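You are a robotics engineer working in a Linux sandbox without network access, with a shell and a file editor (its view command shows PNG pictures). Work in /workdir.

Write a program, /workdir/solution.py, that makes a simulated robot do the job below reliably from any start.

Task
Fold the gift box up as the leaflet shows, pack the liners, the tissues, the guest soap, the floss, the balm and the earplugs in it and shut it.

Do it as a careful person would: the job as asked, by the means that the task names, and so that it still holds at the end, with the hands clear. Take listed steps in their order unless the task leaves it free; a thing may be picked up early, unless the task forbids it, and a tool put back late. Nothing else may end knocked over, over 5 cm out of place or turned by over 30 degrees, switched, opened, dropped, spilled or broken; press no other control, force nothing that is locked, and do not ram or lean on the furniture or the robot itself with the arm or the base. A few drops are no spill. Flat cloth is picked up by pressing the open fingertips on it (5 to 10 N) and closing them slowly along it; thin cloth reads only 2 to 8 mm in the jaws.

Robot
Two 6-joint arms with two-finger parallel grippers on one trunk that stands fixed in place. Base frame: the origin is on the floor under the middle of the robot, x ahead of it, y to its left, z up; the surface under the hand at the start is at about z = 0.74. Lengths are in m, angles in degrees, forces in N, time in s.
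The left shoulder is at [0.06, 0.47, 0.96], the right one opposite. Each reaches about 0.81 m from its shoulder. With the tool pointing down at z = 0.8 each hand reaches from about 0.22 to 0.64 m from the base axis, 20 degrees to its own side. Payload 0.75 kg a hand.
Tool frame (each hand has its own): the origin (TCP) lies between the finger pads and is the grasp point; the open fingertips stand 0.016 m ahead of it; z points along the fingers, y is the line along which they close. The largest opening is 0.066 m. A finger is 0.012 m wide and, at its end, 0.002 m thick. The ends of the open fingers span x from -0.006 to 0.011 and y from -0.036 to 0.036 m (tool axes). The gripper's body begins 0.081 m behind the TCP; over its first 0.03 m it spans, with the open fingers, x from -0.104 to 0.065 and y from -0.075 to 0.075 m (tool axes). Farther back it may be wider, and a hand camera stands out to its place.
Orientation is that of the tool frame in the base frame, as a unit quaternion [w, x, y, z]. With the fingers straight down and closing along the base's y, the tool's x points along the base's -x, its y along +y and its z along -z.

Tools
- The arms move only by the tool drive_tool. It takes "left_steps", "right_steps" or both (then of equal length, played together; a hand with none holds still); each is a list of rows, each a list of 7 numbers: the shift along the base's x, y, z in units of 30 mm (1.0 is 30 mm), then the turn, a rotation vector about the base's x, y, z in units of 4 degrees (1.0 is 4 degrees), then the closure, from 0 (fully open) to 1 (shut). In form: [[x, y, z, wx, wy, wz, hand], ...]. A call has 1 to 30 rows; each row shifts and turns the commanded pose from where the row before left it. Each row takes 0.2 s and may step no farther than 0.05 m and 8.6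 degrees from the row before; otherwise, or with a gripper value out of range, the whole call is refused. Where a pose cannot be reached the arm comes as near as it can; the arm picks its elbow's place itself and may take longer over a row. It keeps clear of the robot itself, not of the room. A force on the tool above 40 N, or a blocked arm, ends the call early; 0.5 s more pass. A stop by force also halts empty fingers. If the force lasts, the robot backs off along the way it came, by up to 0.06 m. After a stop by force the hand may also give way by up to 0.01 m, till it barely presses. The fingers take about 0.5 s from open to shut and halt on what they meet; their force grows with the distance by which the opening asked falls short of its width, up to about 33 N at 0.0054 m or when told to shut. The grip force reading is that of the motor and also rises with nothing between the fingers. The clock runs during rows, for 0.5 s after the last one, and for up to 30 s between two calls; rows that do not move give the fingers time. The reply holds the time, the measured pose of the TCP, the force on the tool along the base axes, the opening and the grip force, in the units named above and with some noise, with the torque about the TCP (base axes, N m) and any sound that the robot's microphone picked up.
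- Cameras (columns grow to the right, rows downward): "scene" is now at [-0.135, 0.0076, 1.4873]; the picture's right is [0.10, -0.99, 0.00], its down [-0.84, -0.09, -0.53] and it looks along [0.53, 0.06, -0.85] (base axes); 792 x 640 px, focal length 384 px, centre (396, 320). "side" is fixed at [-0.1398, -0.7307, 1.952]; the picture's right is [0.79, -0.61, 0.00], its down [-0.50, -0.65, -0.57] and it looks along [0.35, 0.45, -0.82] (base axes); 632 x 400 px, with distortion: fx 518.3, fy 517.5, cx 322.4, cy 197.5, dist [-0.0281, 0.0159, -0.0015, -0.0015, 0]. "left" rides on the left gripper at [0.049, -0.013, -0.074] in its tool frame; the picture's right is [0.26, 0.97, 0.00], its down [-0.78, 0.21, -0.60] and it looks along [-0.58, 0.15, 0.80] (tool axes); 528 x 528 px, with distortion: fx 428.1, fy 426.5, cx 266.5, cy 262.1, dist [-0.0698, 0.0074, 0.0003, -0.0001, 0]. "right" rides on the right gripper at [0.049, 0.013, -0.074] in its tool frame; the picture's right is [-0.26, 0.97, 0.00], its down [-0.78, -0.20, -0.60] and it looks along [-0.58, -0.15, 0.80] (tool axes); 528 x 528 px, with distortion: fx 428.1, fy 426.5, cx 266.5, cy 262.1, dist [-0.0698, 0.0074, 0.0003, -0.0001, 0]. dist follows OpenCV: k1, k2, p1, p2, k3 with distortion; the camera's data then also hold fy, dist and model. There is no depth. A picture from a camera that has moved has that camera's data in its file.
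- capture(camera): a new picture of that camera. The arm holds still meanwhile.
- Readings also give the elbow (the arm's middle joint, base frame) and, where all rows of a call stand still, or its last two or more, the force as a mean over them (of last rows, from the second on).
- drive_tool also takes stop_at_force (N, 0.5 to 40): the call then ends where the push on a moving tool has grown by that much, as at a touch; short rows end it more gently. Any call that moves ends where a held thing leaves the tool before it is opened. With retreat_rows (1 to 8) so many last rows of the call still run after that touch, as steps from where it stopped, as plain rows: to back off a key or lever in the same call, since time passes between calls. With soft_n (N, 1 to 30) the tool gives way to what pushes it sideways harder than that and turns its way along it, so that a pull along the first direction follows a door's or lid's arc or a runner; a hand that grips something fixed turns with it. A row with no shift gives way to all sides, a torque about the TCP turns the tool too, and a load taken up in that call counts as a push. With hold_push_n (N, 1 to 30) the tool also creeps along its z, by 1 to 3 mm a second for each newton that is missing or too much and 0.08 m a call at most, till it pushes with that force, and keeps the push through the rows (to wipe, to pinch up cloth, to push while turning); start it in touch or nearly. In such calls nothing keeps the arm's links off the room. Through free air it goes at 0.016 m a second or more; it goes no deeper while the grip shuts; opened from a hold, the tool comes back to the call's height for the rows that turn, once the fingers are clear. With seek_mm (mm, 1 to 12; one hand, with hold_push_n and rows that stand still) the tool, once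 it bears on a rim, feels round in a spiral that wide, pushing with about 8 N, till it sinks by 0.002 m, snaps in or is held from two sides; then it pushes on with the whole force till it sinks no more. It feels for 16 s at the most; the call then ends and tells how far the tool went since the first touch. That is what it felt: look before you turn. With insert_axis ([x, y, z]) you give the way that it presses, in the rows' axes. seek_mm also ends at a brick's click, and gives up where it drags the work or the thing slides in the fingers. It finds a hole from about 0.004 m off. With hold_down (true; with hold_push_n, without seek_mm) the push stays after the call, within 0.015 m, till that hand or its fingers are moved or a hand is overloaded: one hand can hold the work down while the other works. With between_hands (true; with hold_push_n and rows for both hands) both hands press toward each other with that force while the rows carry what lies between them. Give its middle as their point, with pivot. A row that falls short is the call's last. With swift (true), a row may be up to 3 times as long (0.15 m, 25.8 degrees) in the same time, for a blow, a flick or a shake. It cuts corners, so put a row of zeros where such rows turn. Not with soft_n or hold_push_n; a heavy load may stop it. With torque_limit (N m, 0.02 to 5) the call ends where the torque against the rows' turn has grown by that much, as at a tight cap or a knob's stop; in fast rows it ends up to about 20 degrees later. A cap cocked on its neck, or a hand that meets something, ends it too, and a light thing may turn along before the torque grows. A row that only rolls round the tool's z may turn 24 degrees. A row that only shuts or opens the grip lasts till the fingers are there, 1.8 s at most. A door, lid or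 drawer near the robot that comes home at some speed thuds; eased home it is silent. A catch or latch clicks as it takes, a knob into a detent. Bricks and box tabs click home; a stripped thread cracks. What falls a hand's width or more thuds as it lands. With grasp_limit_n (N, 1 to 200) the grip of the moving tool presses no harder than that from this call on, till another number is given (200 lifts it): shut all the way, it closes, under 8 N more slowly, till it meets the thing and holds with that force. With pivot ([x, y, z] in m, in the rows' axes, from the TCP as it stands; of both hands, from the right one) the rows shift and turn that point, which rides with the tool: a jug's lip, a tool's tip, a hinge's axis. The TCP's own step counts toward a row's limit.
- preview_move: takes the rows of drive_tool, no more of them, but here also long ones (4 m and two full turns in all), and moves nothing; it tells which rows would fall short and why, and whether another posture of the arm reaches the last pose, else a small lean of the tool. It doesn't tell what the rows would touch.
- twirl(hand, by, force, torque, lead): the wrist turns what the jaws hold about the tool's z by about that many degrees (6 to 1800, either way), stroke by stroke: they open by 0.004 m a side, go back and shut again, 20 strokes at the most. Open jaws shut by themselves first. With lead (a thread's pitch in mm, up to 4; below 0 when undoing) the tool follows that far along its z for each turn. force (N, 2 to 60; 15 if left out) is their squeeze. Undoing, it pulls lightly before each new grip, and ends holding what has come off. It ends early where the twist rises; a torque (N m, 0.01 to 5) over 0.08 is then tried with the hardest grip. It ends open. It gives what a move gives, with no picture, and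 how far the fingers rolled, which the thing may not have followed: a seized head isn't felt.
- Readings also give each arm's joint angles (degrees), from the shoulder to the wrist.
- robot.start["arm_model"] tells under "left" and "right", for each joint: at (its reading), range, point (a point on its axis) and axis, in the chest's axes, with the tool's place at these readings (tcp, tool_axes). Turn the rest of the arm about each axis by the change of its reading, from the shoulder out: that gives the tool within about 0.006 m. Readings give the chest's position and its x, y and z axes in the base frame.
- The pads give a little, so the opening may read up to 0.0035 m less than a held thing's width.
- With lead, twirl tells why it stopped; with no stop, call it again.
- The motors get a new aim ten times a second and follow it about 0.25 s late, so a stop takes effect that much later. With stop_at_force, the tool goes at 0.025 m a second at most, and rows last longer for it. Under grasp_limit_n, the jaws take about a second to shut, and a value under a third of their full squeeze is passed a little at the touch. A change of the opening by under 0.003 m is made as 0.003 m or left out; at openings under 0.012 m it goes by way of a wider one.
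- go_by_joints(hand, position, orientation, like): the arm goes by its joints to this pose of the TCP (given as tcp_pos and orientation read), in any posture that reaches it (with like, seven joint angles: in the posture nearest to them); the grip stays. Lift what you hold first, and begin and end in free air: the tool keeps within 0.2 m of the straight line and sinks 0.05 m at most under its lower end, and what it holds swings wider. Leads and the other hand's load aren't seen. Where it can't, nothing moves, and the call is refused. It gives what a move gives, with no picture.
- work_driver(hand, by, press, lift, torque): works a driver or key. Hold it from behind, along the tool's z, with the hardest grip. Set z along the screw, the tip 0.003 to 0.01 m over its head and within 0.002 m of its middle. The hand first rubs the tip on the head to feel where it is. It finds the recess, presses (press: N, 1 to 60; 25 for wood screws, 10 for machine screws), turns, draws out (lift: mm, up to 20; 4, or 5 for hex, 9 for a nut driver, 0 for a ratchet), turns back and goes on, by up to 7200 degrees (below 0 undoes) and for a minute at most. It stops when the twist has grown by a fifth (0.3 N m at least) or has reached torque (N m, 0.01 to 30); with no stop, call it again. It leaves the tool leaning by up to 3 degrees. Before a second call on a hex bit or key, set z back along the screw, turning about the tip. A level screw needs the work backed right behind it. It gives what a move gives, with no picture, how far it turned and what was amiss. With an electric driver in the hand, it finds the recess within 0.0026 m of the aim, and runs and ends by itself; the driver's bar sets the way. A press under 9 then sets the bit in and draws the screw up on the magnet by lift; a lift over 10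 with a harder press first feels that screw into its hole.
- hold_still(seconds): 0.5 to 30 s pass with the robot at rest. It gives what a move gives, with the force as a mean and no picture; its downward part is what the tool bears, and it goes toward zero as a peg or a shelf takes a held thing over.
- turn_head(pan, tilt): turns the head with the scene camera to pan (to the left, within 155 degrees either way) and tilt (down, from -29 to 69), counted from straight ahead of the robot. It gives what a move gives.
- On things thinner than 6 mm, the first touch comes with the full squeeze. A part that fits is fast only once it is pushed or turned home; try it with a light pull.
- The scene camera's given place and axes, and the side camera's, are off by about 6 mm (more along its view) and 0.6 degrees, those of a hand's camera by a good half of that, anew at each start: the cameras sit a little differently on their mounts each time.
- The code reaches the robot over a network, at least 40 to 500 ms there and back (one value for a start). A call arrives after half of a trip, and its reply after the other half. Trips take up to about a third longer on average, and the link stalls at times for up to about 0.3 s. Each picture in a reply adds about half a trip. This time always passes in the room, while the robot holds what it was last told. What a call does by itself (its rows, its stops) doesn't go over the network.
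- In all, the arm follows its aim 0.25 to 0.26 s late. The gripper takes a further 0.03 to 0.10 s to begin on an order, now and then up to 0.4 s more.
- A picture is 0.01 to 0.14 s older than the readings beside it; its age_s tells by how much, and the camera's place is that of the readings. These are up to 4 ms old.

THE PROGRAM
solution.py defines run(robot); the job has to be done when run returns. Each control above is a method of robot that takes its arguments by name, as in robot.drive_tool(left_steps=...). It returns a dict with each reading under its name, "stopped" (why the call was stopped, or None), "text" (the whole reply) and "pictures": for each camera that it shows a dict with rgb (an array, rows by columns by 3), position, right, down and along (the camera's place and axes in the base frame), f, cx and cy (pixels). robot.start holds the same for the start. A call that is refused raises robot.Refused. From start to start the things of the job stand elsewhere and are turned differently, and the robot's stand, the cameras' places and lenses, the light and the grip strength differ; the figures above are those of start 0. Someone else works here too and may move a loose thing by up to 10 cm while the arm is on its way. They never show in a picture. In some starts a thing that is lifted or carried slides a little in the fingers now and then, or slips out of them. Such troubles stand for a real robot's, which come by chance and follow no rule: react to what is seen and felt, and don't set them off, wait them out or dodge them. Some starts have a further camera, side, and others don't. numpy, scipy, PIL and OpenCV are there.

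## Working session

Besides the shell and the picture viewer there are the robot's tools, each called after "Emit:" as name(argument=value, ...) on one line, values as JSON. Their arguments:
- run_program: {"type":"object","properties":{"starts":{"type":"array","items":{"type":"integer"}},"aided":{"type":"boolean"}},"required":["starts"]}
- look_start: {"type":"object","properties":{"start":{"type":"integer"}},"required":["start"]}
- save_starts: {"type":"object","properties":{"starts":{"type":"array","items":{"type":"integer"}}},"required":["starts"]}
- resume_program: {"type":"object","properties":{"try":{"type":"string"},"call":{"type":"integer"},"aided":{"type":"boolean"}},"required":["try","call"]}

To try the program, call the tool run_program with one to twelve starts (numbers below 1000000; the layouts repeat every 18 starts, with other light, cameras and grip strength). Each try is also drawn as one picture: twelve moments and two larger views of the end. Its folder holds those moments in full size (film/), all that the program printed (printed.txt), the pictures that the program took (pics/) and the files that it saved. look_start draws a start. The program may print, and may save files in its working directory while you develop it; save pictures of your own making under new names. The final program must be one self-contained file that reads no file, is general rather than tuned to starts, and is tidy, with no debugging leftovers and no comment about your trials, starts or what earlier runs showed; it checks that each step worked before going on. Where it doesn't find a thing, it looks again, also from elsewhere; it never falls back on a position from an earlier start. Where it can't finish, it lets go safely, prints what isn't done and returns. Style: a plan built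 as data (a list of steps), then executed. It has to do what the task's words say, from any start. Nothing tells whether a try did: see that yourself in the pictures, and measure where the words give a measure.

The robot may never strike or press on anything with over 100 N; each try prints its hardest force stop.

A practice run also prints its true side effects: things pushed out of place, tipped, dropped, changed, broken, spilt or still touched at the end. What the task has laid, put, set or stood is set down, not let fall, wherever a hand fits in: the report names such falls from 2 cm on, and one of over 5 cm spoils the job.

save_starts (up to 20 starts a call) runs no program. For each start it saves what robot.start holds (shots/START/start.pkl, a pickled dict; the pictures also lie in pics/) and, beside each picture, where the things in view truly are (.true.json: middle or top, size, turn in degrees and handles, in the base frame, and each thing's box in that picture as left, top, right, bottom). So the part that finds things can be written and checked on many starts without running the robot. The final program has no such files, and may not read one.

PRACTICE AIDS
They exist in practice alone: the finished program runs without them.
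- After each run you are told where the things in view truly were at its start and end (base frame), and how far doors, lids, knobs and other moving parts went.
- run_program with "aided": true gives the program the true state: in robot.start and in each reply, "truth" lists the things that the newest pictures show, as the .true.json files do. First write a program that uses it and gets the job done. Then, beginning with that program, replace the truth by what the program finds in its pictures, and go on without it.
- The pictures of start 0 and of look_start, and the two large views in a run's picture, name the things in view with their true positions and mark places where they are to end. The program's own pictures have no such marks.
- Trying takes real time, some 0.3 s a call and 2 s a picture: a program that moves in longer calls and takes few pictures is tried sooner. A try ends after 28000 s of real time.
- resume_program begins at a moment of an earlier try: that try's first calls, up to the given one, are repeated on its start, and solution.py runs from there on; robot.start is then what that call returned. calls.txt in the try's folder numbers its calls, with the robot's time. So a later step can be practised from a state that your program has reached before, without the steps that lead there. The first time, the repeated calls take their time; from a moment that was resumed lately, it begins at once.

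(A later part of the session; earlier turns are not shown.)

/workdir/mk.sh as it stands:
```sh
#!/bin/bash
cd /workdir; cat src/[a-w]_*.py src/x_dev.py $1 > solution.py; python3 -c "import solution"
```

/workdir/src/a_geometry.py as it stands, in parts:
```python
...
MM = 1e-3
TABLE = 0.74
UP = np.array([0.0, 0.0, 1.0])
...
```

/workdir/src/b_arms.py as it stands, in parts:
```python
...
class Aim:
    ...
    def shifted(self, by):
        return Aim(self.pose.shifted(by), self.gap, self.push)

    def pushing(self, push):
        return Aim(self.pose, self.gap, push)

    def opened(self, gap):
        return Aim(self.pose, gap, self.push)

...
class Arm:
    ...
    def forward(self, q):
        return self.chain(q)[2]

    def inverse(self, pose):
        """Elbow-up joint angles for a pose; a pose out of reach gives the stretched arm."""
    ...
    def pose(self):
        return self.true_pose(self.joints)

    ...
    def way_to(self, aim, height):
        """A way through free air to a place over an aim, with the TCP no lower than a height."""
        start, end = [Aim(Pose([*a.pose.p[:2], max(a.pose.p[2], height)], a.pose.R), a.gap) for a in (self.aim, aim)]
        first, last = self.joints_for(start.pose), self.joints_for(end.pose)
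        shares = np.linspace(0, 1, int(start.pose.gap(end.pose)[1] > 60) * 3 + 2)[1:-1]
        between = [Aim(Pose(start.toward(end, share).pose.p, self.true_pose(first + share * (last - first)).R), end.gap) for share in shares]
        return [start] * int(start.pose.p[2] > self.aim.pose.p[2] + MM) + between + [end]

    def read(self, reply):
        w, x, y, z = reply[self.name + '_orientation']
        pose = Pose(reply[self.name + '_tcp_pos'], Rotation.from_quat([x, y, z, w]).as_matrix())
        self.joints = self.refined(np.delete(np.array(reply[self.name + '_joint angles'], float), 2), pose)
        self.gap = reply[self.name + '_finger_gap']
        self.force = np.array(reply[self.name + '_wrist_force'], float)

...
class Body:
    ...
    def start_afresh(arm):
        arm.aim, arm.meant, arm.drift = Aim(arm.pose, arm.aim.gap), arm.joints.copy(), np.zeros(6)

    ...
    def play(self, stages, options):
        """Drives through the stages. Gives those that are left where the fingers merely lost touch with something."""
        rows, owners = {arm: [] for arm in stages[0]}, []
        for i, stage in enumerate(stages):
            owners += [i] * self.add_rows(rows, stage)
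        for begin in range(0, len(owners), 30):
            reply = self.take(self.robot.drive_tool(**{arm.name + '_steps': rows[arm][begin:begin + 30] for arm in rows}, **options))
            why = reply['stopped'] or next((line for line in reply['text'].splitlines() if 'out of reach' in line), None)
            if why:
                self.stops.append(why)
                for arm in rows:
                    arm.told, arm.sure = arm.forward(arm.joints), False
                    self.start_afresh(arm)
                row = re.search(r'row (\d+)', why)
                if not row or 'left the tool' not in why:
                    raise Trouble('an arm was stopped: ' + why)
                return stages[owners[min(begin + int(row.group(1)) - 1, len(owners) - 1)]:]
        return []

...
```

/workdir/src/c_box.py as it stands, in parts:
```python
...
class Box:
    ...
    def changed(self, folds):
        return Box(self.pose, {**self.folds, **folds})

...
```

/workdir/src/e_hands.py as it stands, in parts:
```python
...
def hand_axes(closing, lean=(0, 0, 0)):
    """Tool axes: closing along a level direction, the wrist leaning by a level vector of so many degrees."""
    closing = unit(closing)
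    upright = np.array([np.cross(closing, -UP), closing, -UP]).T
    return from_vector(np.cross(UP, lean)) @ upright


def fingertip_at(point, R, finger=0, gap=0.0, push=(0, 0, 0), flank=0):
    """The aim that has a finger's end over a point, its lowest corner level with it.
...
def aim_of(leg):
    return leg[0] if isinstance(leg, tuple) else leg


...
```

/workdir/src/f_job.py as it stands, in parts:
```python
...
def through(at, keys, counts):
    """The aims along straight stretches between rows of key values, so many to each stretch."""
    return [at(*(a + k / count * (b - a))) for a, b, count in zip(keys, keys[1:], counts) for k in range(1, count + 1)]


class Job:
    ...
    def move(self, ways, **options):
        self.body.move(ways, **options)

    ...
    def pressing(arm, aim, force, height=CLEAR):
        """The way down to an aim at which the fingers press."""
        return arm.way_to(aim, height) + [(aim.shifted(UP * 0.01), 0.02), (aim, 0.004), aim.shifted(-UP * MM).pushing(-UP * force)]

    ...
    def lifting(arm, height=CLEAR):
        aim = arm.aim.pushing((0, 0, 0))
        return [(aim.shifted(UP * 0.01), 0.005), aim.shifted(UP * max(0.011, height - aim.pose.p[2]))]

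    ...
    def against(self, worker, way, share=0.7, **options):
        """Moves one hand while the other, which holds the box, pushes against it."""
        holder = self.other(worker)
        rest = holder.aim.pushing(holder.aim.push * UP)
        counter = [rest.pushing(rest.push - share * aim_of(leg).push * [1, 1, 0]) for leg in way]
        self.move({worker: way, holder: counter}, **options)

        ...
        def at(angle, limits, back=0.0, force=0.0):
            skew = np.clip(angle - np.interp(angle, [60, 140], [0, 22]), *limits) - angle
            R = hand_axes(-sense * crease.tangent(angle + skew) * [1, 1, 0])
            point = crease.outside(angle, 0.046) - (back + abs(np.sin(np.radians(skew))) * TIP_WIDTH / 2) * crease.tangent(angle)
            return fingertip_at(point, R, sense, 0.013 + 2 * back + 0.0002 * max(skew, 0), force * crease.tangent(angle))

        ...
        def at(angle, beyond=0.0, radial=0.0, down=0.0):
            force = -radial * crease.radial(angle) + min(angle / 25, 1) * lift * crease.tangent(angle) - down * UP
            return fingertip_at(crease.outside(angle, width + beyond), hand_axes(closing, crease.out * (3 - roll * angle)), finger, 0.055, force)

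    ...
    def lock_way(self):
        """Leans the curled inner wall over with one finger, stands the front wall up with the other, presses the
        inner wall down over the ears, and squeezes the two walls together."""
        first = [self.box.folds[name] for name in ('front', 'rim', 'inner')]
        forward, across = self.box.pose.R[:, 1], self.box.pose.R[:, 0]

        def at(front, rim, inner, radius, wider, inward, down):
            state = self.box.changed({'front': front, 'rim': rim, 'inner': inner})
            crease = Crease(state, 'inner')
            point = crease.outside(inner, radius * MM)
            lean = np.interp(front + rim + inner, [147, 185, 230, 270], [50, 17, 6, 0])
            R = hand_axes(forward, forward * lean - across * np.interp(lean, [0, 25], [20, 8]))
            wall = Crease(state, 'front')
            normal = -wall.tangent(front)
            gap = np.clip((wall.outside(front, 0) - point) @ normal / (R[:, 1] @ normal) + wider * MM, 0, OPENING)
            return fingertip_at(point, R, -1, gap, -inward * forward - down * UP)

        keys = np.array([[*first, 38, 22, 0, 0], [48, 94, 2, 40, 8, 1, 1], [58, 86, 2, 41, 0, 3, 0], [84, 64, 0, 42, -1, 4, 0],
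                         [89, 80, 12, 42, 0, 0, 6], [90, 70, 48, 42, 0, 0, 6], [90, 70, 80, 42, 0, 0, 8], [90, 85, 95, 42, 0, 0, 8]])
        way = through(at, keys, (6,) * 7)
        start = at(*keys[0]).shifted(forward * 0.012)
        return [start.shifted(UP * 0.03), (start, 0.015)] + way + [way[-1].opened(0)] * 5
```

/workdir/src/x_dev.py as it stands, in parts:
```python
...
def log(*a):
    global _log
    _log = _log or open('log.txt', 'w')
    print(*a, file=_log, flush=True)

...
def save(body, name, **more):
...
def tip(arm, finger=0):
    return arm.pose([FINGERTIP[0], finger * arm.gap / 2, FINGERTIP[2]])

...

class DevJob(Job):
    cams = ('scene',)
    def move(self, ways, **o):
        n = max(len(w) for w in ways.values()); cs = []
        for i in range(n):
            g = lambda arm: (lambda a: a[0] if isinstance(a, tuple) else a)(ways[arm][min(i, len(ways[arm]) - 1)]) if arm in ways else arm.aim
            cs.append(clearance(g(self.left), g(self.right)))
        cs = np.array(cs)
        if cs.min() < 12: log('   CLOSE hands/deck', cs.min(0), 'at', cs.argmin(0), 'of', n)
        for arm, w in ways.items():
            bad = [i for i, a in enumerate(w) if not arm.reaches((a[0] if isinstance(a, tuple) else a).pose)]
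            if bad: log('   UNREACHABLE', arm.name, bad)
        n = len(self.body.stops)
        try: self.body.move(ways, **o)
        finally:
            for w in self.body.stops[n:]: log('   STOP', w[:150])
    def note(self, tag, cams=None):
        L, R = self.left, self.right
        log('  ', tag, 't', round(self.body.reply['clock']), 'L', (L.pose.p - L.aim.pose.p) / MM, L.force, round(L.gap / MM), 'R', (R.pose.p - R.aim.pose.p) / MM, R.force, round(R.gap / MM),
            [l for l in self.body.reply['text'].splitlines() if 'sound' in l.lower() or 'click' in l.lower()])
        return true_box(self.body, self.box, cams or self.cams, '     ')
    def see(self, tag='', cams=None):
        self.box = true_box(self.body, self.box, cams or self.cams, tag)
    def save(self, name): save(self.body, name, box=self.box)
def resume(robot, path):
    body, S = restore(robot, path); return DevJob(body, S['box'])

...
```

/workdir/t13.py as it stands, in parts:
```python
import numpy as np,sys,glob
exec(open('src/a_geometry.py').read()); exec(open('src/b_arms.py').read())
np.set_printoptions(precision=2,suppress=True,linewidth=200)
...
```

```bash
cd /workdir && python3 - <<'E'
s=open('src/f_job.py').read()
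a=s.index("        keys = np.array([[*first, 38"); b=s.index("        start = at(*keys[0]).shifted(forward * 0.012)")
s=s[:a]+'''        keys = np.array([[*first, 38, 22, 0, 0], [48, 94, 2, 40, 8, 1, 1], [58, 86, 2, 41, 0, 3, 0], [84, 64, 0, 42, -1, 4, 0],
                         [89, 80, 12, 42, 0, 0, 5], [90, 80, 38, 44, 1, 0, 6], [90, 80, 65, 48, 3, 0, 8], [90, 65, 115, 48, 2, 0, 2]])
        way = through(at, keys, (6, 2, 5, 5, 4, 4, 4))
'''+s[b:]
open('src/f_job.py','w').write(s)
s=open('src/b_arms.py').read()
s=s.replace('''                    arm.told, arm.sure = arm.forward(arm.joints), False
                    self.start_afresh(arm)
''','''                    arm.told, arm.sure = arm.forward(arm.joints), False
''')
open('src/b_arms.py','w').write(s)
s=open('src/x_dev.py').read()
s=s.replace('''            for w in self.body.stops[n:]: log('   STOP', w[:150])
''','''            for w in self.body.stops[n:]: log('   STOP', w[:150])
            r = self.body.reply
            WR.append({k: (a.joints.copy(), a.force.copy(), np.array(r[k + '_moment']), a.inverse(a.told), a.sure) for k, a in self.body.arms.items()})
            pickle.dump(WR, open('wr.pkl', 'wb'))
''').replace("class DevJob(Job):","WR = []\nclass DevJob(Job):")
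open('src/x_dev.py','w').write(s)
E
cat > exp.py <<'E'
def run(robot):
    j=resume(robot,'051_start16/C'); L,R=j.left,j.right
    j.cams=('scene',); j.box=j.box.changed({'rim':59,'inner':1}); j.see('begin')
    w=j.lock_way()
    j.move({L:L.way_to(aim_of(w[0]),TABLE+.1)})
    def n(t):
        j.note(t); log('      tipA',j.box.pose.inverse()(tip(L,-1))/MM, j.body.reply['text'].splitlines()[-1])
    j.against(L,w[:8]); c=j.body.robot.n
    j.against(L,w[8:-1]); log(j.body.robot.n-c,'calls'); n('pinch')
    j.move({L:[L.aim]*15}); n('wait')
    j.move({L:[L.aim]*15}); n('wait')
    j.save('pinched')
E
./mk.sh exp.py
```

```text
(no output)
```

Emit:
resume_program(try="051_start16", call=289, aided=true)

```text
start 16: the program ran to its end; ended at 867 s after 9 calls; force stops 0; side effects: care box is still touched; care box front is still touched; care box inner is still touched; care box left back ear is still touched; picture: runs/052_start16/film.png
truly, at the start (base frame, m): gift box middle [0.339, -0.138, 0.741], turned -178.0 degrees; liners middle [0.446, 0.136, 0.757], turned -178.0 degrees; gift box inside top [0.339, -0.139, 0.743], turned -178.0 degrees; tissues middle [0.365, 0.212, 0.757], turned -174.0 degrees; guest soap middle [0.444, 0.214, 0.754], turned 178.0 degrees; floss middle [0.29, 0.132, 0.752], turned 87.0 degrees; balm middle [0.368, 0.134, 0.753], turned 102.0 degrees; earplugs middle [0.288, 0.21, 0.756], turned -176.0 degrees; gift box front wall middle [0.336, -0.036, 0.741], turned to -0.0 degrees (shut 90.0, open 0.0); gift box wall top middle [0.336, -0.008, 0.741], turned to -0.0 degrees (shut 90.0, open 0.0); gift box inner wall middle [0.335, 0.02, 0.741], turned to -0.0 degrees (shut 90.0, open 0.0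); gift box left front ear middle [0.463, -0.032, 0.741], turned to -0.0 degrees (shut 90.0, open 0.0); goods tray middle [0.367, 0.173, 0.746], turned 92.0 degrees; gift box right front ear middle [0.21, -0.039, 0.741], turned to -0.0 degrees (shut 90.0, open 0.0); gift box left side middle [0.466, -0.134, 0.741], turned to 0.0 degrees (shut 90.0, open 0.0); gift box right side middle [0.213, -0.141, 0.741], turned to 0.0 degrees (shut 90.0, open 0.0)
truly, at the end (base frame, m): gift box middle [0.341, -0.135, 0.741], turned -177.0 degrees; liners middle [0.446, 0.136, 0.757], turned -178.0 degrees; gift box inside top [0.342, -0.136, 0.743], turned -177.0 degrees; tissues middle [0.365, 0.212, 0.757], turned -174.0 degrees; guest soap middle [0.444, 0.214, 0.754], turned 178.0 degrees; floss middle [0.29, 0.132, 0.752], turned 87.0 degrees; balm middle [0.368, 0.134, 0.753], turned 102.0 degrees; earplugs middle [0.288, 0.21, 0.756], turned -176.0 degrees; gift box front wall middle [0.337, -0.058, 0.767], turned to 89.9 degrees (shut 90.0, open 0.0); gift box inner wall middle [0.338, -0.064, 0.769], turned to 108.7 degrees (shut 90.0, open 0.0); gift box wall top middle [0.337, -0.061, 0.793], turned to 71.4 degrees (shut 90.0, open 0.0); gift box back wall middle [0.347, -0.236, 0.741], turned to 0.2 degrees (shut 90.0, open 0.0); gift box right front ear middle [0.265, -0.065, 0.767], turned to 89.6 degrees (shut 90.0, open 0.0); gift box left back ear middle [0.42, -0.211, 0.767], turned to 75.3 degrees (shut 90.0, open 0.0); gift box left front ear middle [0.41, -0.057, 0.767], turned to 89.6 degrees (shut 90.0, open 0.0); gift box right back ear middle [0.27, -0.223, 0.767], turned to 66.5 degrees (shut 90.0, open 0.0)
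truly, parts that move: gift box front wall turns from 90 (shut) to 0 (open) degrees: -0 at the start, -0 to 90 on the way, 89.9 at the end; gift box wall top turns from 90 (shut) to 0 (open) degrees: -0 at the start, -0 to 95.1 on the way, 71.4 at the end; gift box inner wall turns from 90 (shut) to 0 (open) degrees: -0 at the start, -0 to 109.2 on the way, 108.7 at the end; gift box left front ear turns from 90 (shut) to 0 (open) degrees: -0 at the start, -0 to 89.6 on the way, 89.6 at the end; gift box right front ear turns from 90 (shut) to 0 (open) degrees: -0 at the start, -0 to 89.6 on the way, 89.6 at the end; gift box left side turns from 90 (shut) to 0 (open) degrees: 0 at the start, 0 to 87.6 on the way, 87.6 at the end; gift box right side turns from 90 (shut) to 0 (open) degrees: 0 at the start, 0 to 83.6 on the way, 83.6 at the end; gift box lid flap turns from 90 (shut) to 0 (open) degrees: 0.2 at the start, 0.2 to 0.2 on the way, 0.2 at the end
```

```bash
cd /workdir && ./lg
```

```text
begin call 290 box [ 341.  -134.7] 2.9 tilt 0 {'back ear+': 75.9, 'back ear-': 66.5, 'side+': 87.6, 'side-': 83.6, 'front ear+': 81.0, 'front': 17.9}
1 calls
   pinch t 860 L [-3.   1.   0.3] [-2.2  4.2  8.1] 8 R [ 4.7 -0.5  0.4] [-4.1 -4.6 19.8] 40 []
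      call 294 box [ 341.1 -134.6] 3.2 tilt 0 {'front': 89.9, 'inner': 109.2, 'rim': 71.0, 'front ear-': 89.6, 'back ear+': 75.3, 'front ear+': 89.6, 'back ear-': 66.5}
      tipA [-2.8 71.6  8.5] head pan, tilt: [7.7, 62.0]
   wait t 863 L [-2.8  1.1  0.3] [-0.3 -1.8  6.8] 8 R [ 4.6 -0.4  0.4] [-5.9 -4.4 21.2] 40 []
      call 296 box [ 341.1 -134.6] 3.2 tilt 0 {'front': 89.9, 'inner': 108.9, 'rim': 71.3, 'front ear-': 89.6, 'back ear+': 75.3, 'front ear+': 89.6, 'back ear-': 66.5}
      tipA [-2.7 71.8  8.4] head pan, tilt: [7.7, 62.0]
   wait t 867 L [-2.8  1.1  0.2] [-0.7 -0.7  7.1] 8 R [ 4.8 -0.4  0.2] [-4.8 -3.7 21. ] 40 []
      call 298 box [ 341.1 -134.6] 3.2 tilt 0 {'front': 89.9, 'inner': 108.8, 'rim': 71.4, 'front ear-': 89.6, 'back ear+': 75.3, 'front ear+': 89.6, 'back ear-': 66.5}
      tipA [-2.7 71.8  8.4] head pan, tilt: [7.7, 62.0]
saved pinched at call 298
```

```bash
cd /workdir && cat > exp.py <<'E'
def run(robot):
    j=resume(robot,'052_start16/pinched'); L,R=j.left,j.right
    j.cams=('scene',)
    def n(t):
        j.note(t); log('      tipA',j.box.pose.inverse()(tip(L,-1))/MM, j.body.reply['text'].splitlines()[-1])
    a=L.aim.pushing((0,0,0))
    j.move({L:[a.opened(.012)]*8}); n('12')
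    j.move({L:[a.opened(.03)]*5}); n('30')
    j.move({L:[a.opened(.03).shifted(UP*.07)]}); j.see('up',('scene','left')); j.save('up')
    if j.box.folds['inner']>85:
        B=j.box.pose
        p=fingertip_at(B([0,.0715,.054]),hand_axes(B.R[:,0],B.R[:,1]*8),gap=.03)
        j.move({L:j.pressing(L,p,12,TABLE+.08)+[p.shifted(-UP*.002).pushing(-UP*12)]*4}); n('press')
        j.move({L:[p.shifted(-UP*.002).pushing(-UP*22)]*6}); n('press')
        j.move({L:j.lifting(L)}); j.see('end',('scene','left')); j.save('locked')
E
./mk.sh exp.py
```

```text
(no output)
```

Emit:
resume_program(try="052_start16", call=298, aided=true)

```text
start 16: the program ran to its end; ended at 885 s after 14 calls; force stops 0; side effects: care box is still touched; picture: runs/053_start16/film.png
truly, at the start (base frame, m): gift box middle [0.339, -0.138, 0.741], turned -178.0 degrees; liners middle [0.446, 0.136, 0.757], turned -178.0 degrees; gift box inside top [0.339, -0.139, 0.743], turned -178.0 degrees; tissues middle [0.365, 0.212, 0.757], turned -174.0 degrees; guest soap middle [0.444, 0.214, 0.754], turned 178.0 degrees; floss middle [0.29, 0.132, 0.752], turned 87.0 degrees; balm middle [0.368, 0.134, 0.753], turned 102.0 degrees; earplugs middle [0.288, 0.21, 0.756], turned -176.0 degrees; gift box front wall middle [0.336, -0.036, 0.741], turned to -0.0 degrees (shut 90.0, open 0.0); gift box wall top middle [0.336, -0.008, 0.741], turned to -0.0 degrees (shut 90.0, open 0.0); gift box inner wall middle [0.335, 0.02, 0.741], turned to -0.0 degrees (shut 90.0, open 0.0); gift box left front ear middle [0.463, -0.032, 0.741], turned to -0.0 degrees (shut 90.0, open 0.0); goods tray middle [0.367, 0.173, 0.746], turned 92.0 degrees; gift box right front ear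 middle [0.21, -0.039, 0.741], turned to -0.0 degrees (shut 90.0, open 0.0); gift box left side middle [0.466, -0.134, 0.741], turned to 0.0 degrees (shut 90.0, open 0.0); gift box right side middle [0.213, -0.141, 0.741], turned to 0.0 degrees (shut 90.0, open 0.0)
truly, at the end (base frame, m): gift box middle [0.342, -0.134, 0.741], turned -177.0 degrees; liners middle [0.446, 0.136, 0.757], turned -178.0 degrees; gift box inside top [0.342, -0.136, 0.743], turned -177.0 degrees; tissues middle [0.365, 0.212, 0.757], turned -174.0 degrees; guest soap middle [0.444, 0.214, 0.754], turned 178.0 degrees; floss middle [0.29, 0.132, 0.752], turned 87.0 degrees; balm middle [0.368, 0.134, 0.753], turned 102.0 degrees; earplugs middle [0.288, 0.21, 0.756], turned -176.0 degrees; gift box back wall middle [0.347, -0.236, 0.742], turned to 0.2 degrees (shut 90.0, open 0.0); gift box wall top middle [0.338, -0.061, 0.793], turned to 69.8 degrees (shut 90.0, open 0.0); gift box left back ear middle [0.421, -0.21, 0.767], turned to 75.2 degrees (shut 90.0, open 0.0); gift box right back ear middle [0.27, -0.223, 0.767], turned to 66.5 degrees (shut 90.0, open 0.0); gift box inner wall middle [0.338, -0.065, 0.769], turned to 108.1 degrees (shut 90.0, open 0.0); gift box front wall middle [0.337, -0.058, 0.767], turned to 89.7 degrees (shut 90.0, open 0.0); gift box left front ear middle [0.41, -0.057, 0.767], turned to 89.6 degrees (shut 90.0, open 0.0); gift box left side middle [0.443, -0.129, 0.767], turned to 89.1 degrees (shut 90.0, open 0.0)
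truly, parts that move: gift box front wall turns from 90 (shut) to 0 (open) degrees: -0 at the start, -0 to 90 on the way, 89.7 at the end; gift box wall top turns from 90 (shut) to 0 (open) degrees: -0 at the start, -0 to 95.1 on the way, 69.8 at the end; gift box inner wall turns from 90 (shut) to 0 (open) degrees: -0 at the start, -0 to 109.2 on the way, 108.1 at the end; gift box left front ear turns from 90 (shut) to 0 (open) degrees: -0 at the start, -0 to 89.6 on the way, 89.6 at the end; gift box right front ear turns from 90 (shut) to 0 (open) degrees: -0 at the start, -0 to 89.6 on the way, 89.6 at the end; gift box left side turns from 90 (shut) to 0 (open) degrees: 0 at the start, 0 to 89.1 on the way, 89.1 at the end; gift box right side turns from 90 (shut) to 0 (open) degrees: 0 at the start, 0 to 89.2 on the way, 89.2 at the end; gift box back wall turns from 90 (shut) to 0 (open) degrees: 0.2 at the start, 0.2 to 0.2 on the way, 0.2 at the end
```

```bash
cd /workdir && ./lg
```

```text
   12 t 870 L [-3.3  1.1 -2.3] [ 2.5 -6.6  1.5] 12 R [ 4.7 -0.2  0.5] [-4.4 -2.8 20.1] 40 []
      call 300 box [ 341.1 -134.3] 3.2 tilt 0 {'front': 89.8, 'inner': 108.9, 'rim': 69.5, 'front ear-': 89.6, 'back ear+': 75.3, 'front ear+': 89.6, 'back ear-': 66.5}
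      tipA [-3.2 69.7  5.9] head pan, tilt: [7.7, 62.0]
   30 t 872 L [-3.4  1.3 -2.6] [-1.2  2.2  1.8] 30 R [ 4.8 -0.2  0.5] [-3.4 -4.1 20.9] 40 []
      call 302 box [ 341.1 -134.3] 3.2 tilt 0 {'front': 89.8, 'inner': 108.8, 'rim': 69.6, 'front ear-': 89.6, 'back ear+': 75.3, 'front ear+': 89.6, 'back ear-': 66.5}
      tipA [-3.2 61.   5.6] head pan, tilt: [7.7, 62.0]
up call 305 box [ 341.5 -134.3] 3.2 tilt 0 {'rim': 69.6, 'inner': 108.7, 'front': 89.8, 'back ear+': 75.3, 'back ear-': 66.5, 'front ear-': 89.6, 'front ear+': 89.6, 'side+': 89.1, 'side-': 89.2}
saved up at call 305
   press t 880 L [-3.1  1.8  0.9] [ 0.9 -2.3 19.3] 30 R [ 5.  -0.2  0.4] [-3.2 -3.3 18.9] 40 []
      call 307 box [ 341.7 -134.3] 3.1 tilt 0 {'rim': 69.8, 'inner': 108.2, 'front': 89.8, 'back ear+': 75.3, 'back ear-': 66.5, 'front ear+': 89.6, 'front ear-': 89.6}
      tipA [-18.2  73.5  53.6] head pan, tilt: [7.7, 62.0]
   press t 882 L [-3.1  1.8  0.7] [-9.1 14.2 23.7] 30 R [ 5.  -0.1  0.4] [-3.4 -3.5 19.7] 40 []
      call 309 box [ 341.7 -134.3] 3.1 tilt 0 {'rim': 69.9, 'inner': 108.1, 'front': 89.7, 'back ear+': 75.3, 'back ear-': 66.5, 'front ear-': 89.6, 'front ear+': 89.6}
      tipA [-18.2  73.4  53.3] head pan, tilt: [7.7, 62.0]
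end call 312 box [ 341.6 -134.3] 3.1 tilt 0 {'rim': 69.8, 'back ear+': 75.2, 'back ear-': 66.5, 'inner': 108.1, 'front': 89.7, 'front ear+': 89.6, 'front ear-': 89.6, 'side+': 89.1}
saved locked at call 312
```

```bash
cd /workdir; ls; wc -l src/*; cat mk.sh; cat lg; cat exp.py
```

```text
allv.pkl
cal_003_start13.pkl
cal_003_start16.pkl
cal_003_start6.pkl
dev.py
exp.py
kin.py
lg
lib0.py
mk.sh
off.py
pics
runs
sheet.py
shots
show.py
solution.py
src
start0
t1.py
t10.py
t11.py
t12.py
t13.py
t14.py
t15.py
t16.py
t2.py
t20.py
t21.py
t22.py
t23.py
t24.py
t25.py
t3.py
t4.py
t5.py
t6.py
t7.py
t8.py
t9.py
v
  107 src/a_geometry.py
  251 src/b_arms.py
  128 src/c_box.py
  195 src/d_sight.py
   76 src/e_hands.py
  218 src/f_job.py
  145 src/x_dev.py
 1120 total
#!/bin/bash
cd /workdir; cat src/[a-w]_*.py src/x_dev.py $1 > solution.py; python3 -c "import solution"
#!/bin/bash
cat $(ls -dt /workdir/runs/* | head -1)/log.txt
def run(robot):
    j=resume(robot,'052_start16/pinched'); L,R=j.left,j.right
    j.cams=('scene',)
    def n(t):
        j.note(t); log('      tipA',j.box.pose.inverse()(tip(L,-1))/MM, j.body.reply['text'].splitlines()[-1])
    a=L.aim.pushing((0,0,0))
    j.move({L:[a.opened(.012)]*8}); n('12')
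    j.move({L:[a.opened(.03)]*5}); n('30')
    j.move({L:[a.opened(.03).shifted(UP*.07)]}); j.see('up',('scene','left')); j.save('up')
    if j.box.folds['inner']>85:
        B=j.box.pose
        p=fingertip_at(B([0,.0715,.054]),hand_axes(B.R[:,0],B.R[:,1]*8),gap=.03)
        j.move({L:j.pressing(L,p,12,TABLE+.08)+[p.shifted(-UP*.002).pushing(-UP*12)]*4}); n('press')
        j.move({L:[p.shifted(-UP*.002).pushing(-UP*22)]*6}); n('press')
        j.move({L:j.lifting(L)}); j.see('end',('scene','left')); j.save('locked')
```

```bash
cd /workdir; cat src/a_geometry.py src/b_arms.py
```

```text
import itertools
import re

import cv2
import numpy as np
from scipy.ndimage import gaussian_filter, map_coordinates
from scipy.optimize import least_squares
from scipy.spatial import cKDTree
from scipy.spatial.transform import Rotation

# ---------------------------------------------------------------- geometry

MM = 1e-3
TABLE = 0.74
UP = np.array([0.0, 0.0, 1.0])
DOWN = np.diag([-1.0, 1.0, -1.0])


class Trouble(Exception):
    """A step did not work and could not be put right."""


def unit(v):
    v = np.asarray(v, float)
    return v / (np.linalg.norm(v, axis=-1, keepdims=True) + 1e-12)


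def turn(axis, degrees):
    """Rotation matrix about a unit axis."""
    x, y, z = axis
    c, s = np.cos(np.radians(degrees)), np.sin(np.radians(degrees))
    k = 1 - c
    return np.array([[c + x * x * k, x * y * k - z * s, x * z * k + y * s],
                     [x * y * k + z * s, c + y * y * k, y * z * k - x * s],
                     [x * z * k - y * s, y * z * k + x * s, c + z * z * k]])


def rot_x(degrees):
    return turn((1, 0, 0), degrees)


def rot_y(degrees):
    return turn((0, 1, 0), degrees)


def rot_z(degrees):
    return turn((0, 0, 1), degrees)


def from_vector(degrees):
    size = float(np.linalg.norm(degrees))
    return turn(np.asarray(degrees) / size, size) if size > 1e-12 else np.eye(3)


def to_vector(matrix):
    return Rotation.from_matrix(matrix).as_rotvec(degrees=True)


def wrap(degrees, period=360.0):
    return (degrees + period / 2) % period - period / 2


def span(first, last, step):
    return np.linspace(first, last, int(np.ceil(abs(last - first) / step)) + 1)


class Pose:
    """A frame: its origin p and its axes, the columns of R."""

    def __init__(self, p=(0, 0, 0), R=None):
        self.p = np.array(p, float)
        self.R = np.eye(3) if R is None else np.array(R, float)

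    def __matmul__(self, other):
        return Pose(self.p + self.R @ other.p, self.R @ other.R)

    def __call__(self, points):
        return np.asarray(points, float) @ self.R.T + self.p

    def inverse(self):
        return Pose(-self.R.T @ self.p, self.R.T)

    def shifted(self, by):
        return Pose(self.p + by, self.R)

    def toward(self, other, share):
        swing = to_vector(other.R @ self.R.T)
        return Pose(self.p + share * (other.p - self.p), from_vector(share * swing) @ self.R)

    def gap(self, other):
        """Distance and angle to another frame."""
        return np.linalg.norm(other.p - self.p), np.linalg.norm(to_vector(other.R @ self.R.T))


def about(point, axis, degrees):
    """The motion that turns about a line."""
    R = turn(axis, degrees)
    return Pose(np.asarray(point) - R @ point, R)


def on_table(x, y, yaw):
    return Pose((x, y, TABLE), rot_z(yaw))


def yaw_of(pose):
    return np.degrees(np.arctan2(pose.R[1, 0], pose.R[0, 0]))


# -------------------------------------------------------------------- arms

UPPER_ARM = np.array([0.0596, 0.0, 0.3])
FOREARM, WRIST_TO_TCP = 0.3, 0.1998
JOINT_RANGE = np.array([[-175, 175], [-104, 70], [2, 178], [-175, 175], [-105, 126], [-175, 175]])
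SAG = np.array([0.0, 0.21, 0.09, 1.1, 0.9, 0.0])           # degrees per N m of gravity load
FRICTION = np.array([0.19, 0.38, 0.42, 0.22, 0.28, 0.2])   # dead band in degrees, unloaded
FRICTION_PER_LOAD = np.array([0.0, 0.12, 0.0, 0.0, 0.0, 0.0])
FLEX = np.array([0.0, 0.0, 0.0, 0.25, 0.3, 0.0])           # unread bending, degrees per N m
YIELD = np.array([0.37, 0.22, 0.12, 0.65, 0.5, 1.0])       # degrees per N m that the hand exerts
OPENING = 0.066
FINGERTIP = np.array([2.6, 33.1, 16.5]) * MM               # middle of an open finger's end


class Aim:
    """What a hand is to do: its pose, the gap of its fingers, and the force with which it pushes."""

    def __init__(self, pose, gap, push=(0, 0, 0)):
        self.pose, self.gap, self.push = pose, gap, np.array(push, float)

    def toward(self, other, share):
        return Aim(self.pose.toward(other.pose, share), other.gap, self.push + share * (other.push - self.push))

    def shifted(self, by):
        return Aim(self.pose.shifted(by), self.gap, self.push)

    def pushing(self, push):
        return Aim(self.pose, self.gap, push)

    def opened(self, gap):
        return Aim(self.pose, gap, self.push)

    def rows_to(self, other, step, swing):
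        distance, angle = self.pose.gap(other.pose)
        return max(1, int(np.ceil(max(distance / step, angle / swing, np.linalg.norm(other.push - self.push) / 4) - 1e-6)))


class Arm:
    """One arm's kinematics, the errors of its readings, and what it was last told."""

    def __init__(self, name):
        self.name = name
        self.side = s = 1 if name == 'left' else -1
        self.shoulder = np.array([0.06, 0.47 * s, 0.96])
        axes = [[0.2558 * s, 0.9667, 0], [-0.7755, 0.2052 * s, -0.597], [-0.5771, 0.1526 * s, 0.8023]]
        self.drawn_mount = Pose((0.0485, -0.0129 * s, -0.0741), Rotation.from_matrix(np.transpose(axes)).as_matrix())
        self.errors = np.zeros(17)      # joint offsets; camera turn and shift; base shift and tilt (degrees, mm)
        self.joints = np.zeros(6)       # as last read
        self.told = Pose()              # the commanded pose, in the robot's own terms
        self.sure = False               # whether that pose is known exactly
        self.aim = Aim(Pose(), OPENING)
        self.meant = np.zeros(6)        # joint angles that the last command was to bring about
        self.drift = np.zeros(6)        # the way each joint last moved
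        self.gap = OPENING
        self.force = np.zeros(3)

    def chain(self, q):
        """Points on the joints' axes, the axes, and the tool's pose."""
        s = self.side
        R = rot_z(-s * q[0])
        axes = [np.array([0, 0, -s]), R[:, 1], R[:, 1]]
        R = R @ rot_y(q[1])
        elbow = self.shoulder + R @ UPPER_ARM
        R = R @ rot_y(q[2])
        wrist = elbow + FOREARM * R[:, 2]
        axes.append(-s * R[:, 2])
        R = R @ rot_z(-s * q[3])
        axes.append(R[:, 1])
        R = R @ rot_y(q[4]) @ rot_z(-s * q[5])
        axes.append(-s * R[:, 2])
        points = np.array([self.shoulder, self.shoulder, elbow, wrist, wrist, wrist])
        return points, np.array(axes), Pose(wrist + WRIST_TO_TCP * R[:, 2], R)

    def forward(self, q):
        return self.chain(q)[2]

    def inverse(self, pose):
        """Elbow-up joint angles for a pose; a pose out of reach gives the stretched arm."""
        s = self.side
        w = pose.p - WRIST_TO_TCP * pose.R[:, 2] - self.shoulder
        a, b = np.linalg.norm(UPPER_ARM), FOREARM
        d = min(np.linalg.norm(w), a + b - 1e-6)
        heading = np.degrees(np.arctan2(w[1], w[0]))
        upper = np.arctan2(np.hypot(w[0], w[1]), w[2]) - np.arccos((a * a + d * d - b * b) / (2 * a * d))
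        fore = np.degrees(upper + np.pi - np.arccos((a * a + b * b - d * d) / (2 * a * b)))
        lift = np.degrees(upper - np.arctan2(UPPER_ARM[0], UPPER_ARM[2]))
        M = (rot_z(heading) @ rot_y(fore)).T @ pose.R
        roll = np.degrees(np.arctan2(M[1, 2], M[0, 2]))
        bend = np.degrees(np.arccos(np.clip(M[2, 2], -1, 1)))
        spin = np.degrees(np.arctan2(M[2, 1], -M[2, 0]))
        return np.array([-s * heading, lift, fore - lift, -s * roll, bend, -s * spin])

    def slack(self, pose):
        """How much farther the arm could stretch at this pose."""
        wrist = pose.p - WRIST_TO_TCP * pose.R[:, 2]
        return np.linalg.norm(UPPER_ARM) + FOREARM - np.linalg.norm(wrist - self.shoulder)

    def loads(self, q):
        """Gravity's torque on each joint."""
        points, axes, tool = self.chain(q)
        shoulder, elbow, wrist = points[1], points[2], points[3]
        places = np.array([0.3 * shoulder + 0.7 * elbow, 0.65 * elbow + 0.35 * wrist, 0.15 * elbow + 0.85 * wrist,
                           wrist + 0.05 * tool.R[:, 2], wrist + 0.115 * tool.R[:, 2]])
        weights = 9.81 * np.array([0.79, 0.32, 0.41, 0.115, 0.55])
        torques = np.zeros(6)
        for j in range(1, 6):
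            lever = weights[j - 1:] @ (places[j - 1:] - points[j])
            torques[j] = axes[j][1] * lever[0] - axes[j][0] * lever[1]
        return torques

    def true_pose(self, q, errors=None):
        errors = self.errors if errors is None else errors
        return self.base(errors) @ self.forward(q + errors[:6] + FLEX * self.loads(q))

    def base(self, errors):
        return Pose(self.shoulder + errors[12:15] * MM, from_vector([*errors[15:], 0])) @ Pose(-self.shoulder)

    def mount(self, errors=None):
        errors = self.errors if errors is None else errors
        return Pose(self.drawn_mount.p + errors[9:12] * MM, from_vector(errors[6:9]) @ self.drawn_mount.R)

    def joints_for(self, pose):
        """The readings at which the tool truly has this pose."""
        q = self.inverse(self.base(self.errors).inverse() @ pose)
        return q - self.errors[:6] - FLEX * self.loads(q)

    def reaches(self, pose, margin=2.0):
        q = self.joints_for(pose)
        inside = np.all(q > JOINT_RANGE[:, 0] + margin) and np.all(q < JOINT_RANGE[:, 1] - margin)
        return bool(inside and self.slack(pose) > 0.004 and q[2] > 20 and q[4] > 5)

    def follows(self, aims):
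        """Whether the arm can go through these aims without turning its wrist over."""
        rolls = [self.joints_for(aim.pose)[5] for aim in aims]
        return all(self.reaches(aim.pose) for aim in aims) and np.abs(np.diff(rolls)).max(initial=0) < 90

    @property
    def pose(self):
        return self.true_pose(self.joints)

    def command_for(self, aim):
        """The command that brings an aim about against sag, friction and the arm's give."""
        q = self.joints_for(aim.pose)
        moves = np.abs(q - self.meant) > 0.03
        self.drift = np.where(moves, np.sign(q - self.meant), self.drift)
        self.meant = np.where(moves, q, self.meant)
        load = self.loads(q)
        points, axes, tool = self.chain(q)
        effort = np.cross(axes, tool(FINGERTIP * [1, 0, 1]) - points) @ aim.push
        return self.forward(q + self.drift * (FRICTION + FRICTION_PER_LOAD * np.abs(load)) - SAG * load + YIELD * effort)

    def way_to(self, aim, height):
        """A way through free air to a place over an aim, with the TCP no lower than a height."""
        start, end = [Aim(Pose([*a.pose.p[:2], max(a.pose.p[2], height)], a.pose.R), a.gap) for a in (self.aim, aim)]
        first, last = self.joints_for(start.pose), self.joints_for(end.pose)
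        shares = np.linspace(0, 1, int(start.pose.gap(end.pose)[1] > 60) * 3 + 2)[1:-1]
        between = [Aim(Pose(start.toward(end, share).pose.p, self.true_pose(first + share * (last - first)).R), end.gap) for share in shares]
        return [start] * int(start.pose.p[2] > self.aim.pose.p[2] + MM) + between + [end]

    def read(self, reply):
        w, x, y, z = reply[self.name + '_orientation']
        pose = Pose(reply[self.name + '_tcp_pos'], Rotation.from_quat([x, y, z, w]).as_matrix())
        self.joints = self.refined(np.delete(np.array(reply[self.name + '_joint angles'], float), 2), pose)
        self.gap = reply[self.name + '_finger_gap']
        self.force = np.array(reply[self.name + '_wrist_force'], float)

    def refined(self, q, pose):
        """Joint angles near q that give the tool's reading, which has more digits than theirs."""
        for _ in range(2):
            points, axes, tool = self.chain(q)
            jacobian = np.vstack([np.cross(axes, tool.p - points).T * np.pi / 180 / MM, axes.T * 2])
            miss = np.r_[(pose.p - tool.p) / MM, to_vector(pose.R @ tool.R.T) * 2]
            q = q + np.linalg.solve(jacobian.T @ jacobian + 0.01 * np.eye(6), jacobian.T @ miss)
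        return q


class Body:
    """Moves both arms through true poses."""

    def __init__(self, robot):
        self.robot = robot
        self.arms = {name: Arm(name) for name in ('left', 'right')}
        self.left, self.right = self.arms['left'], self.arms['right']
        self.reply, self.stops = None, []
        self.take(robot.start)

    def take(self, reply):
        self.reply = reply
        for arm in self.arms.values():
            arm.read(reply)
        return reply

    def send_to(self, arm, pose):
        """A move by the joints, after which the commanded pose is known exactly."""
        x, y, z, w = Rotation.from_matrix(pose.R).as_quat()
        self.take(self.robot.go_by_joints(hand=arm.name, position=[float(v) for v in pose.p],
                                          orientation=[float(v) for v in (w, x, y, z)]))
        arm.told, arm.sure = pose, True
        self.start_afresh(arm)

    @staticmethod
    def start_afresh(arm):
        arm.aim, arm.meant, arm.drift = Aim(arm.pose, arm.aim.gap), arm.joints.copy(), np.zeros(6)

    def move(self, ways, step=0.03, swing=6.5, **options):
        """Takes the hands through their aims side by side. An aim may be given as (aim, step) for its own pace."""
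        stages, last = [], {arm: arm.aim for arm in ways}
        for i in range(max(len(way) for way in ways.values())):
            legs = {}
            for arm, way in ways.items():
                aim = way[i] if i < len(way) else last[arm]
                legs[arm] = (last[arm], *(aim if isinstance(aim, tuple) else (aim, step)))
            count = max(start.rows_to(end, pace, swing) for start, end, pace in legs.values())
            stages += [{arm: start.toward(end, k / count) for arm, (start, end, _) in legs.items()} for k in range(1, count + 1)]
            last = stages[-1]
        for _ in range(4):
            stages = self.play(stages, options)
            if not stages:
                return
        raise Trouble('the card keeps slipping from the fingers')

    def play(self, stages, options):
        """Drives through the stages. Gives those that are left where the fingers merely lost touch with something."""
        rows, owners = {arm: [] for arm in stages[0]}, []
        for i, stage in enumerate(stages):
            owners += [i] * self.add_rows(rows, stage)
        for begin in range(0, len(owners), 30):
            reply = self.take(self.robot.drive_tool(**{arm.name + '_steps': rows[arm][begin:begin + 30] for arm in rows}, **options))
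            why = reply['stopped'] or next((line for line in reply['text'].splitlines() if 'out of reach' in line), None)
            if why:
                self.stops.append(why)
                for arm in rows:
                    arm.told, arm.sure = arm.forward(arm.joints), False
                row = re.search(r'row (\d+)', why)
                if not row or 'left the tool' not in why:
                    raise Trouble('an arm was stopped: ' + why)
                return stages[owners[min(begin + int(row.group(1)) - 1, len(owners) - 1)]:]
        return []

    @staticmethod
    def add_rows(rows, aims):
        commands = {arm: arm.command_for(aim) for arm, aim in aims.items()}
        count = max(int(max(np.divide(arm.told.gap(command), (0.048, 8.4)))) + 1 for arm, command in commands.items())
        for arm, command in commands.items():
            shift = (command.p - arm.told.p) / 0.03 / count
            swing = to_vector(command.R @ arm.told.R.T) / 4 / count
            closure = np.clip(1 - aims[arm].gap / OPENING, 0, 1)
            rows[arm] += [[float(v) for v in (*shift, *swing, closure)]] * count
            arm.told, arm.aim = command, aims[arm]
        return count
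```

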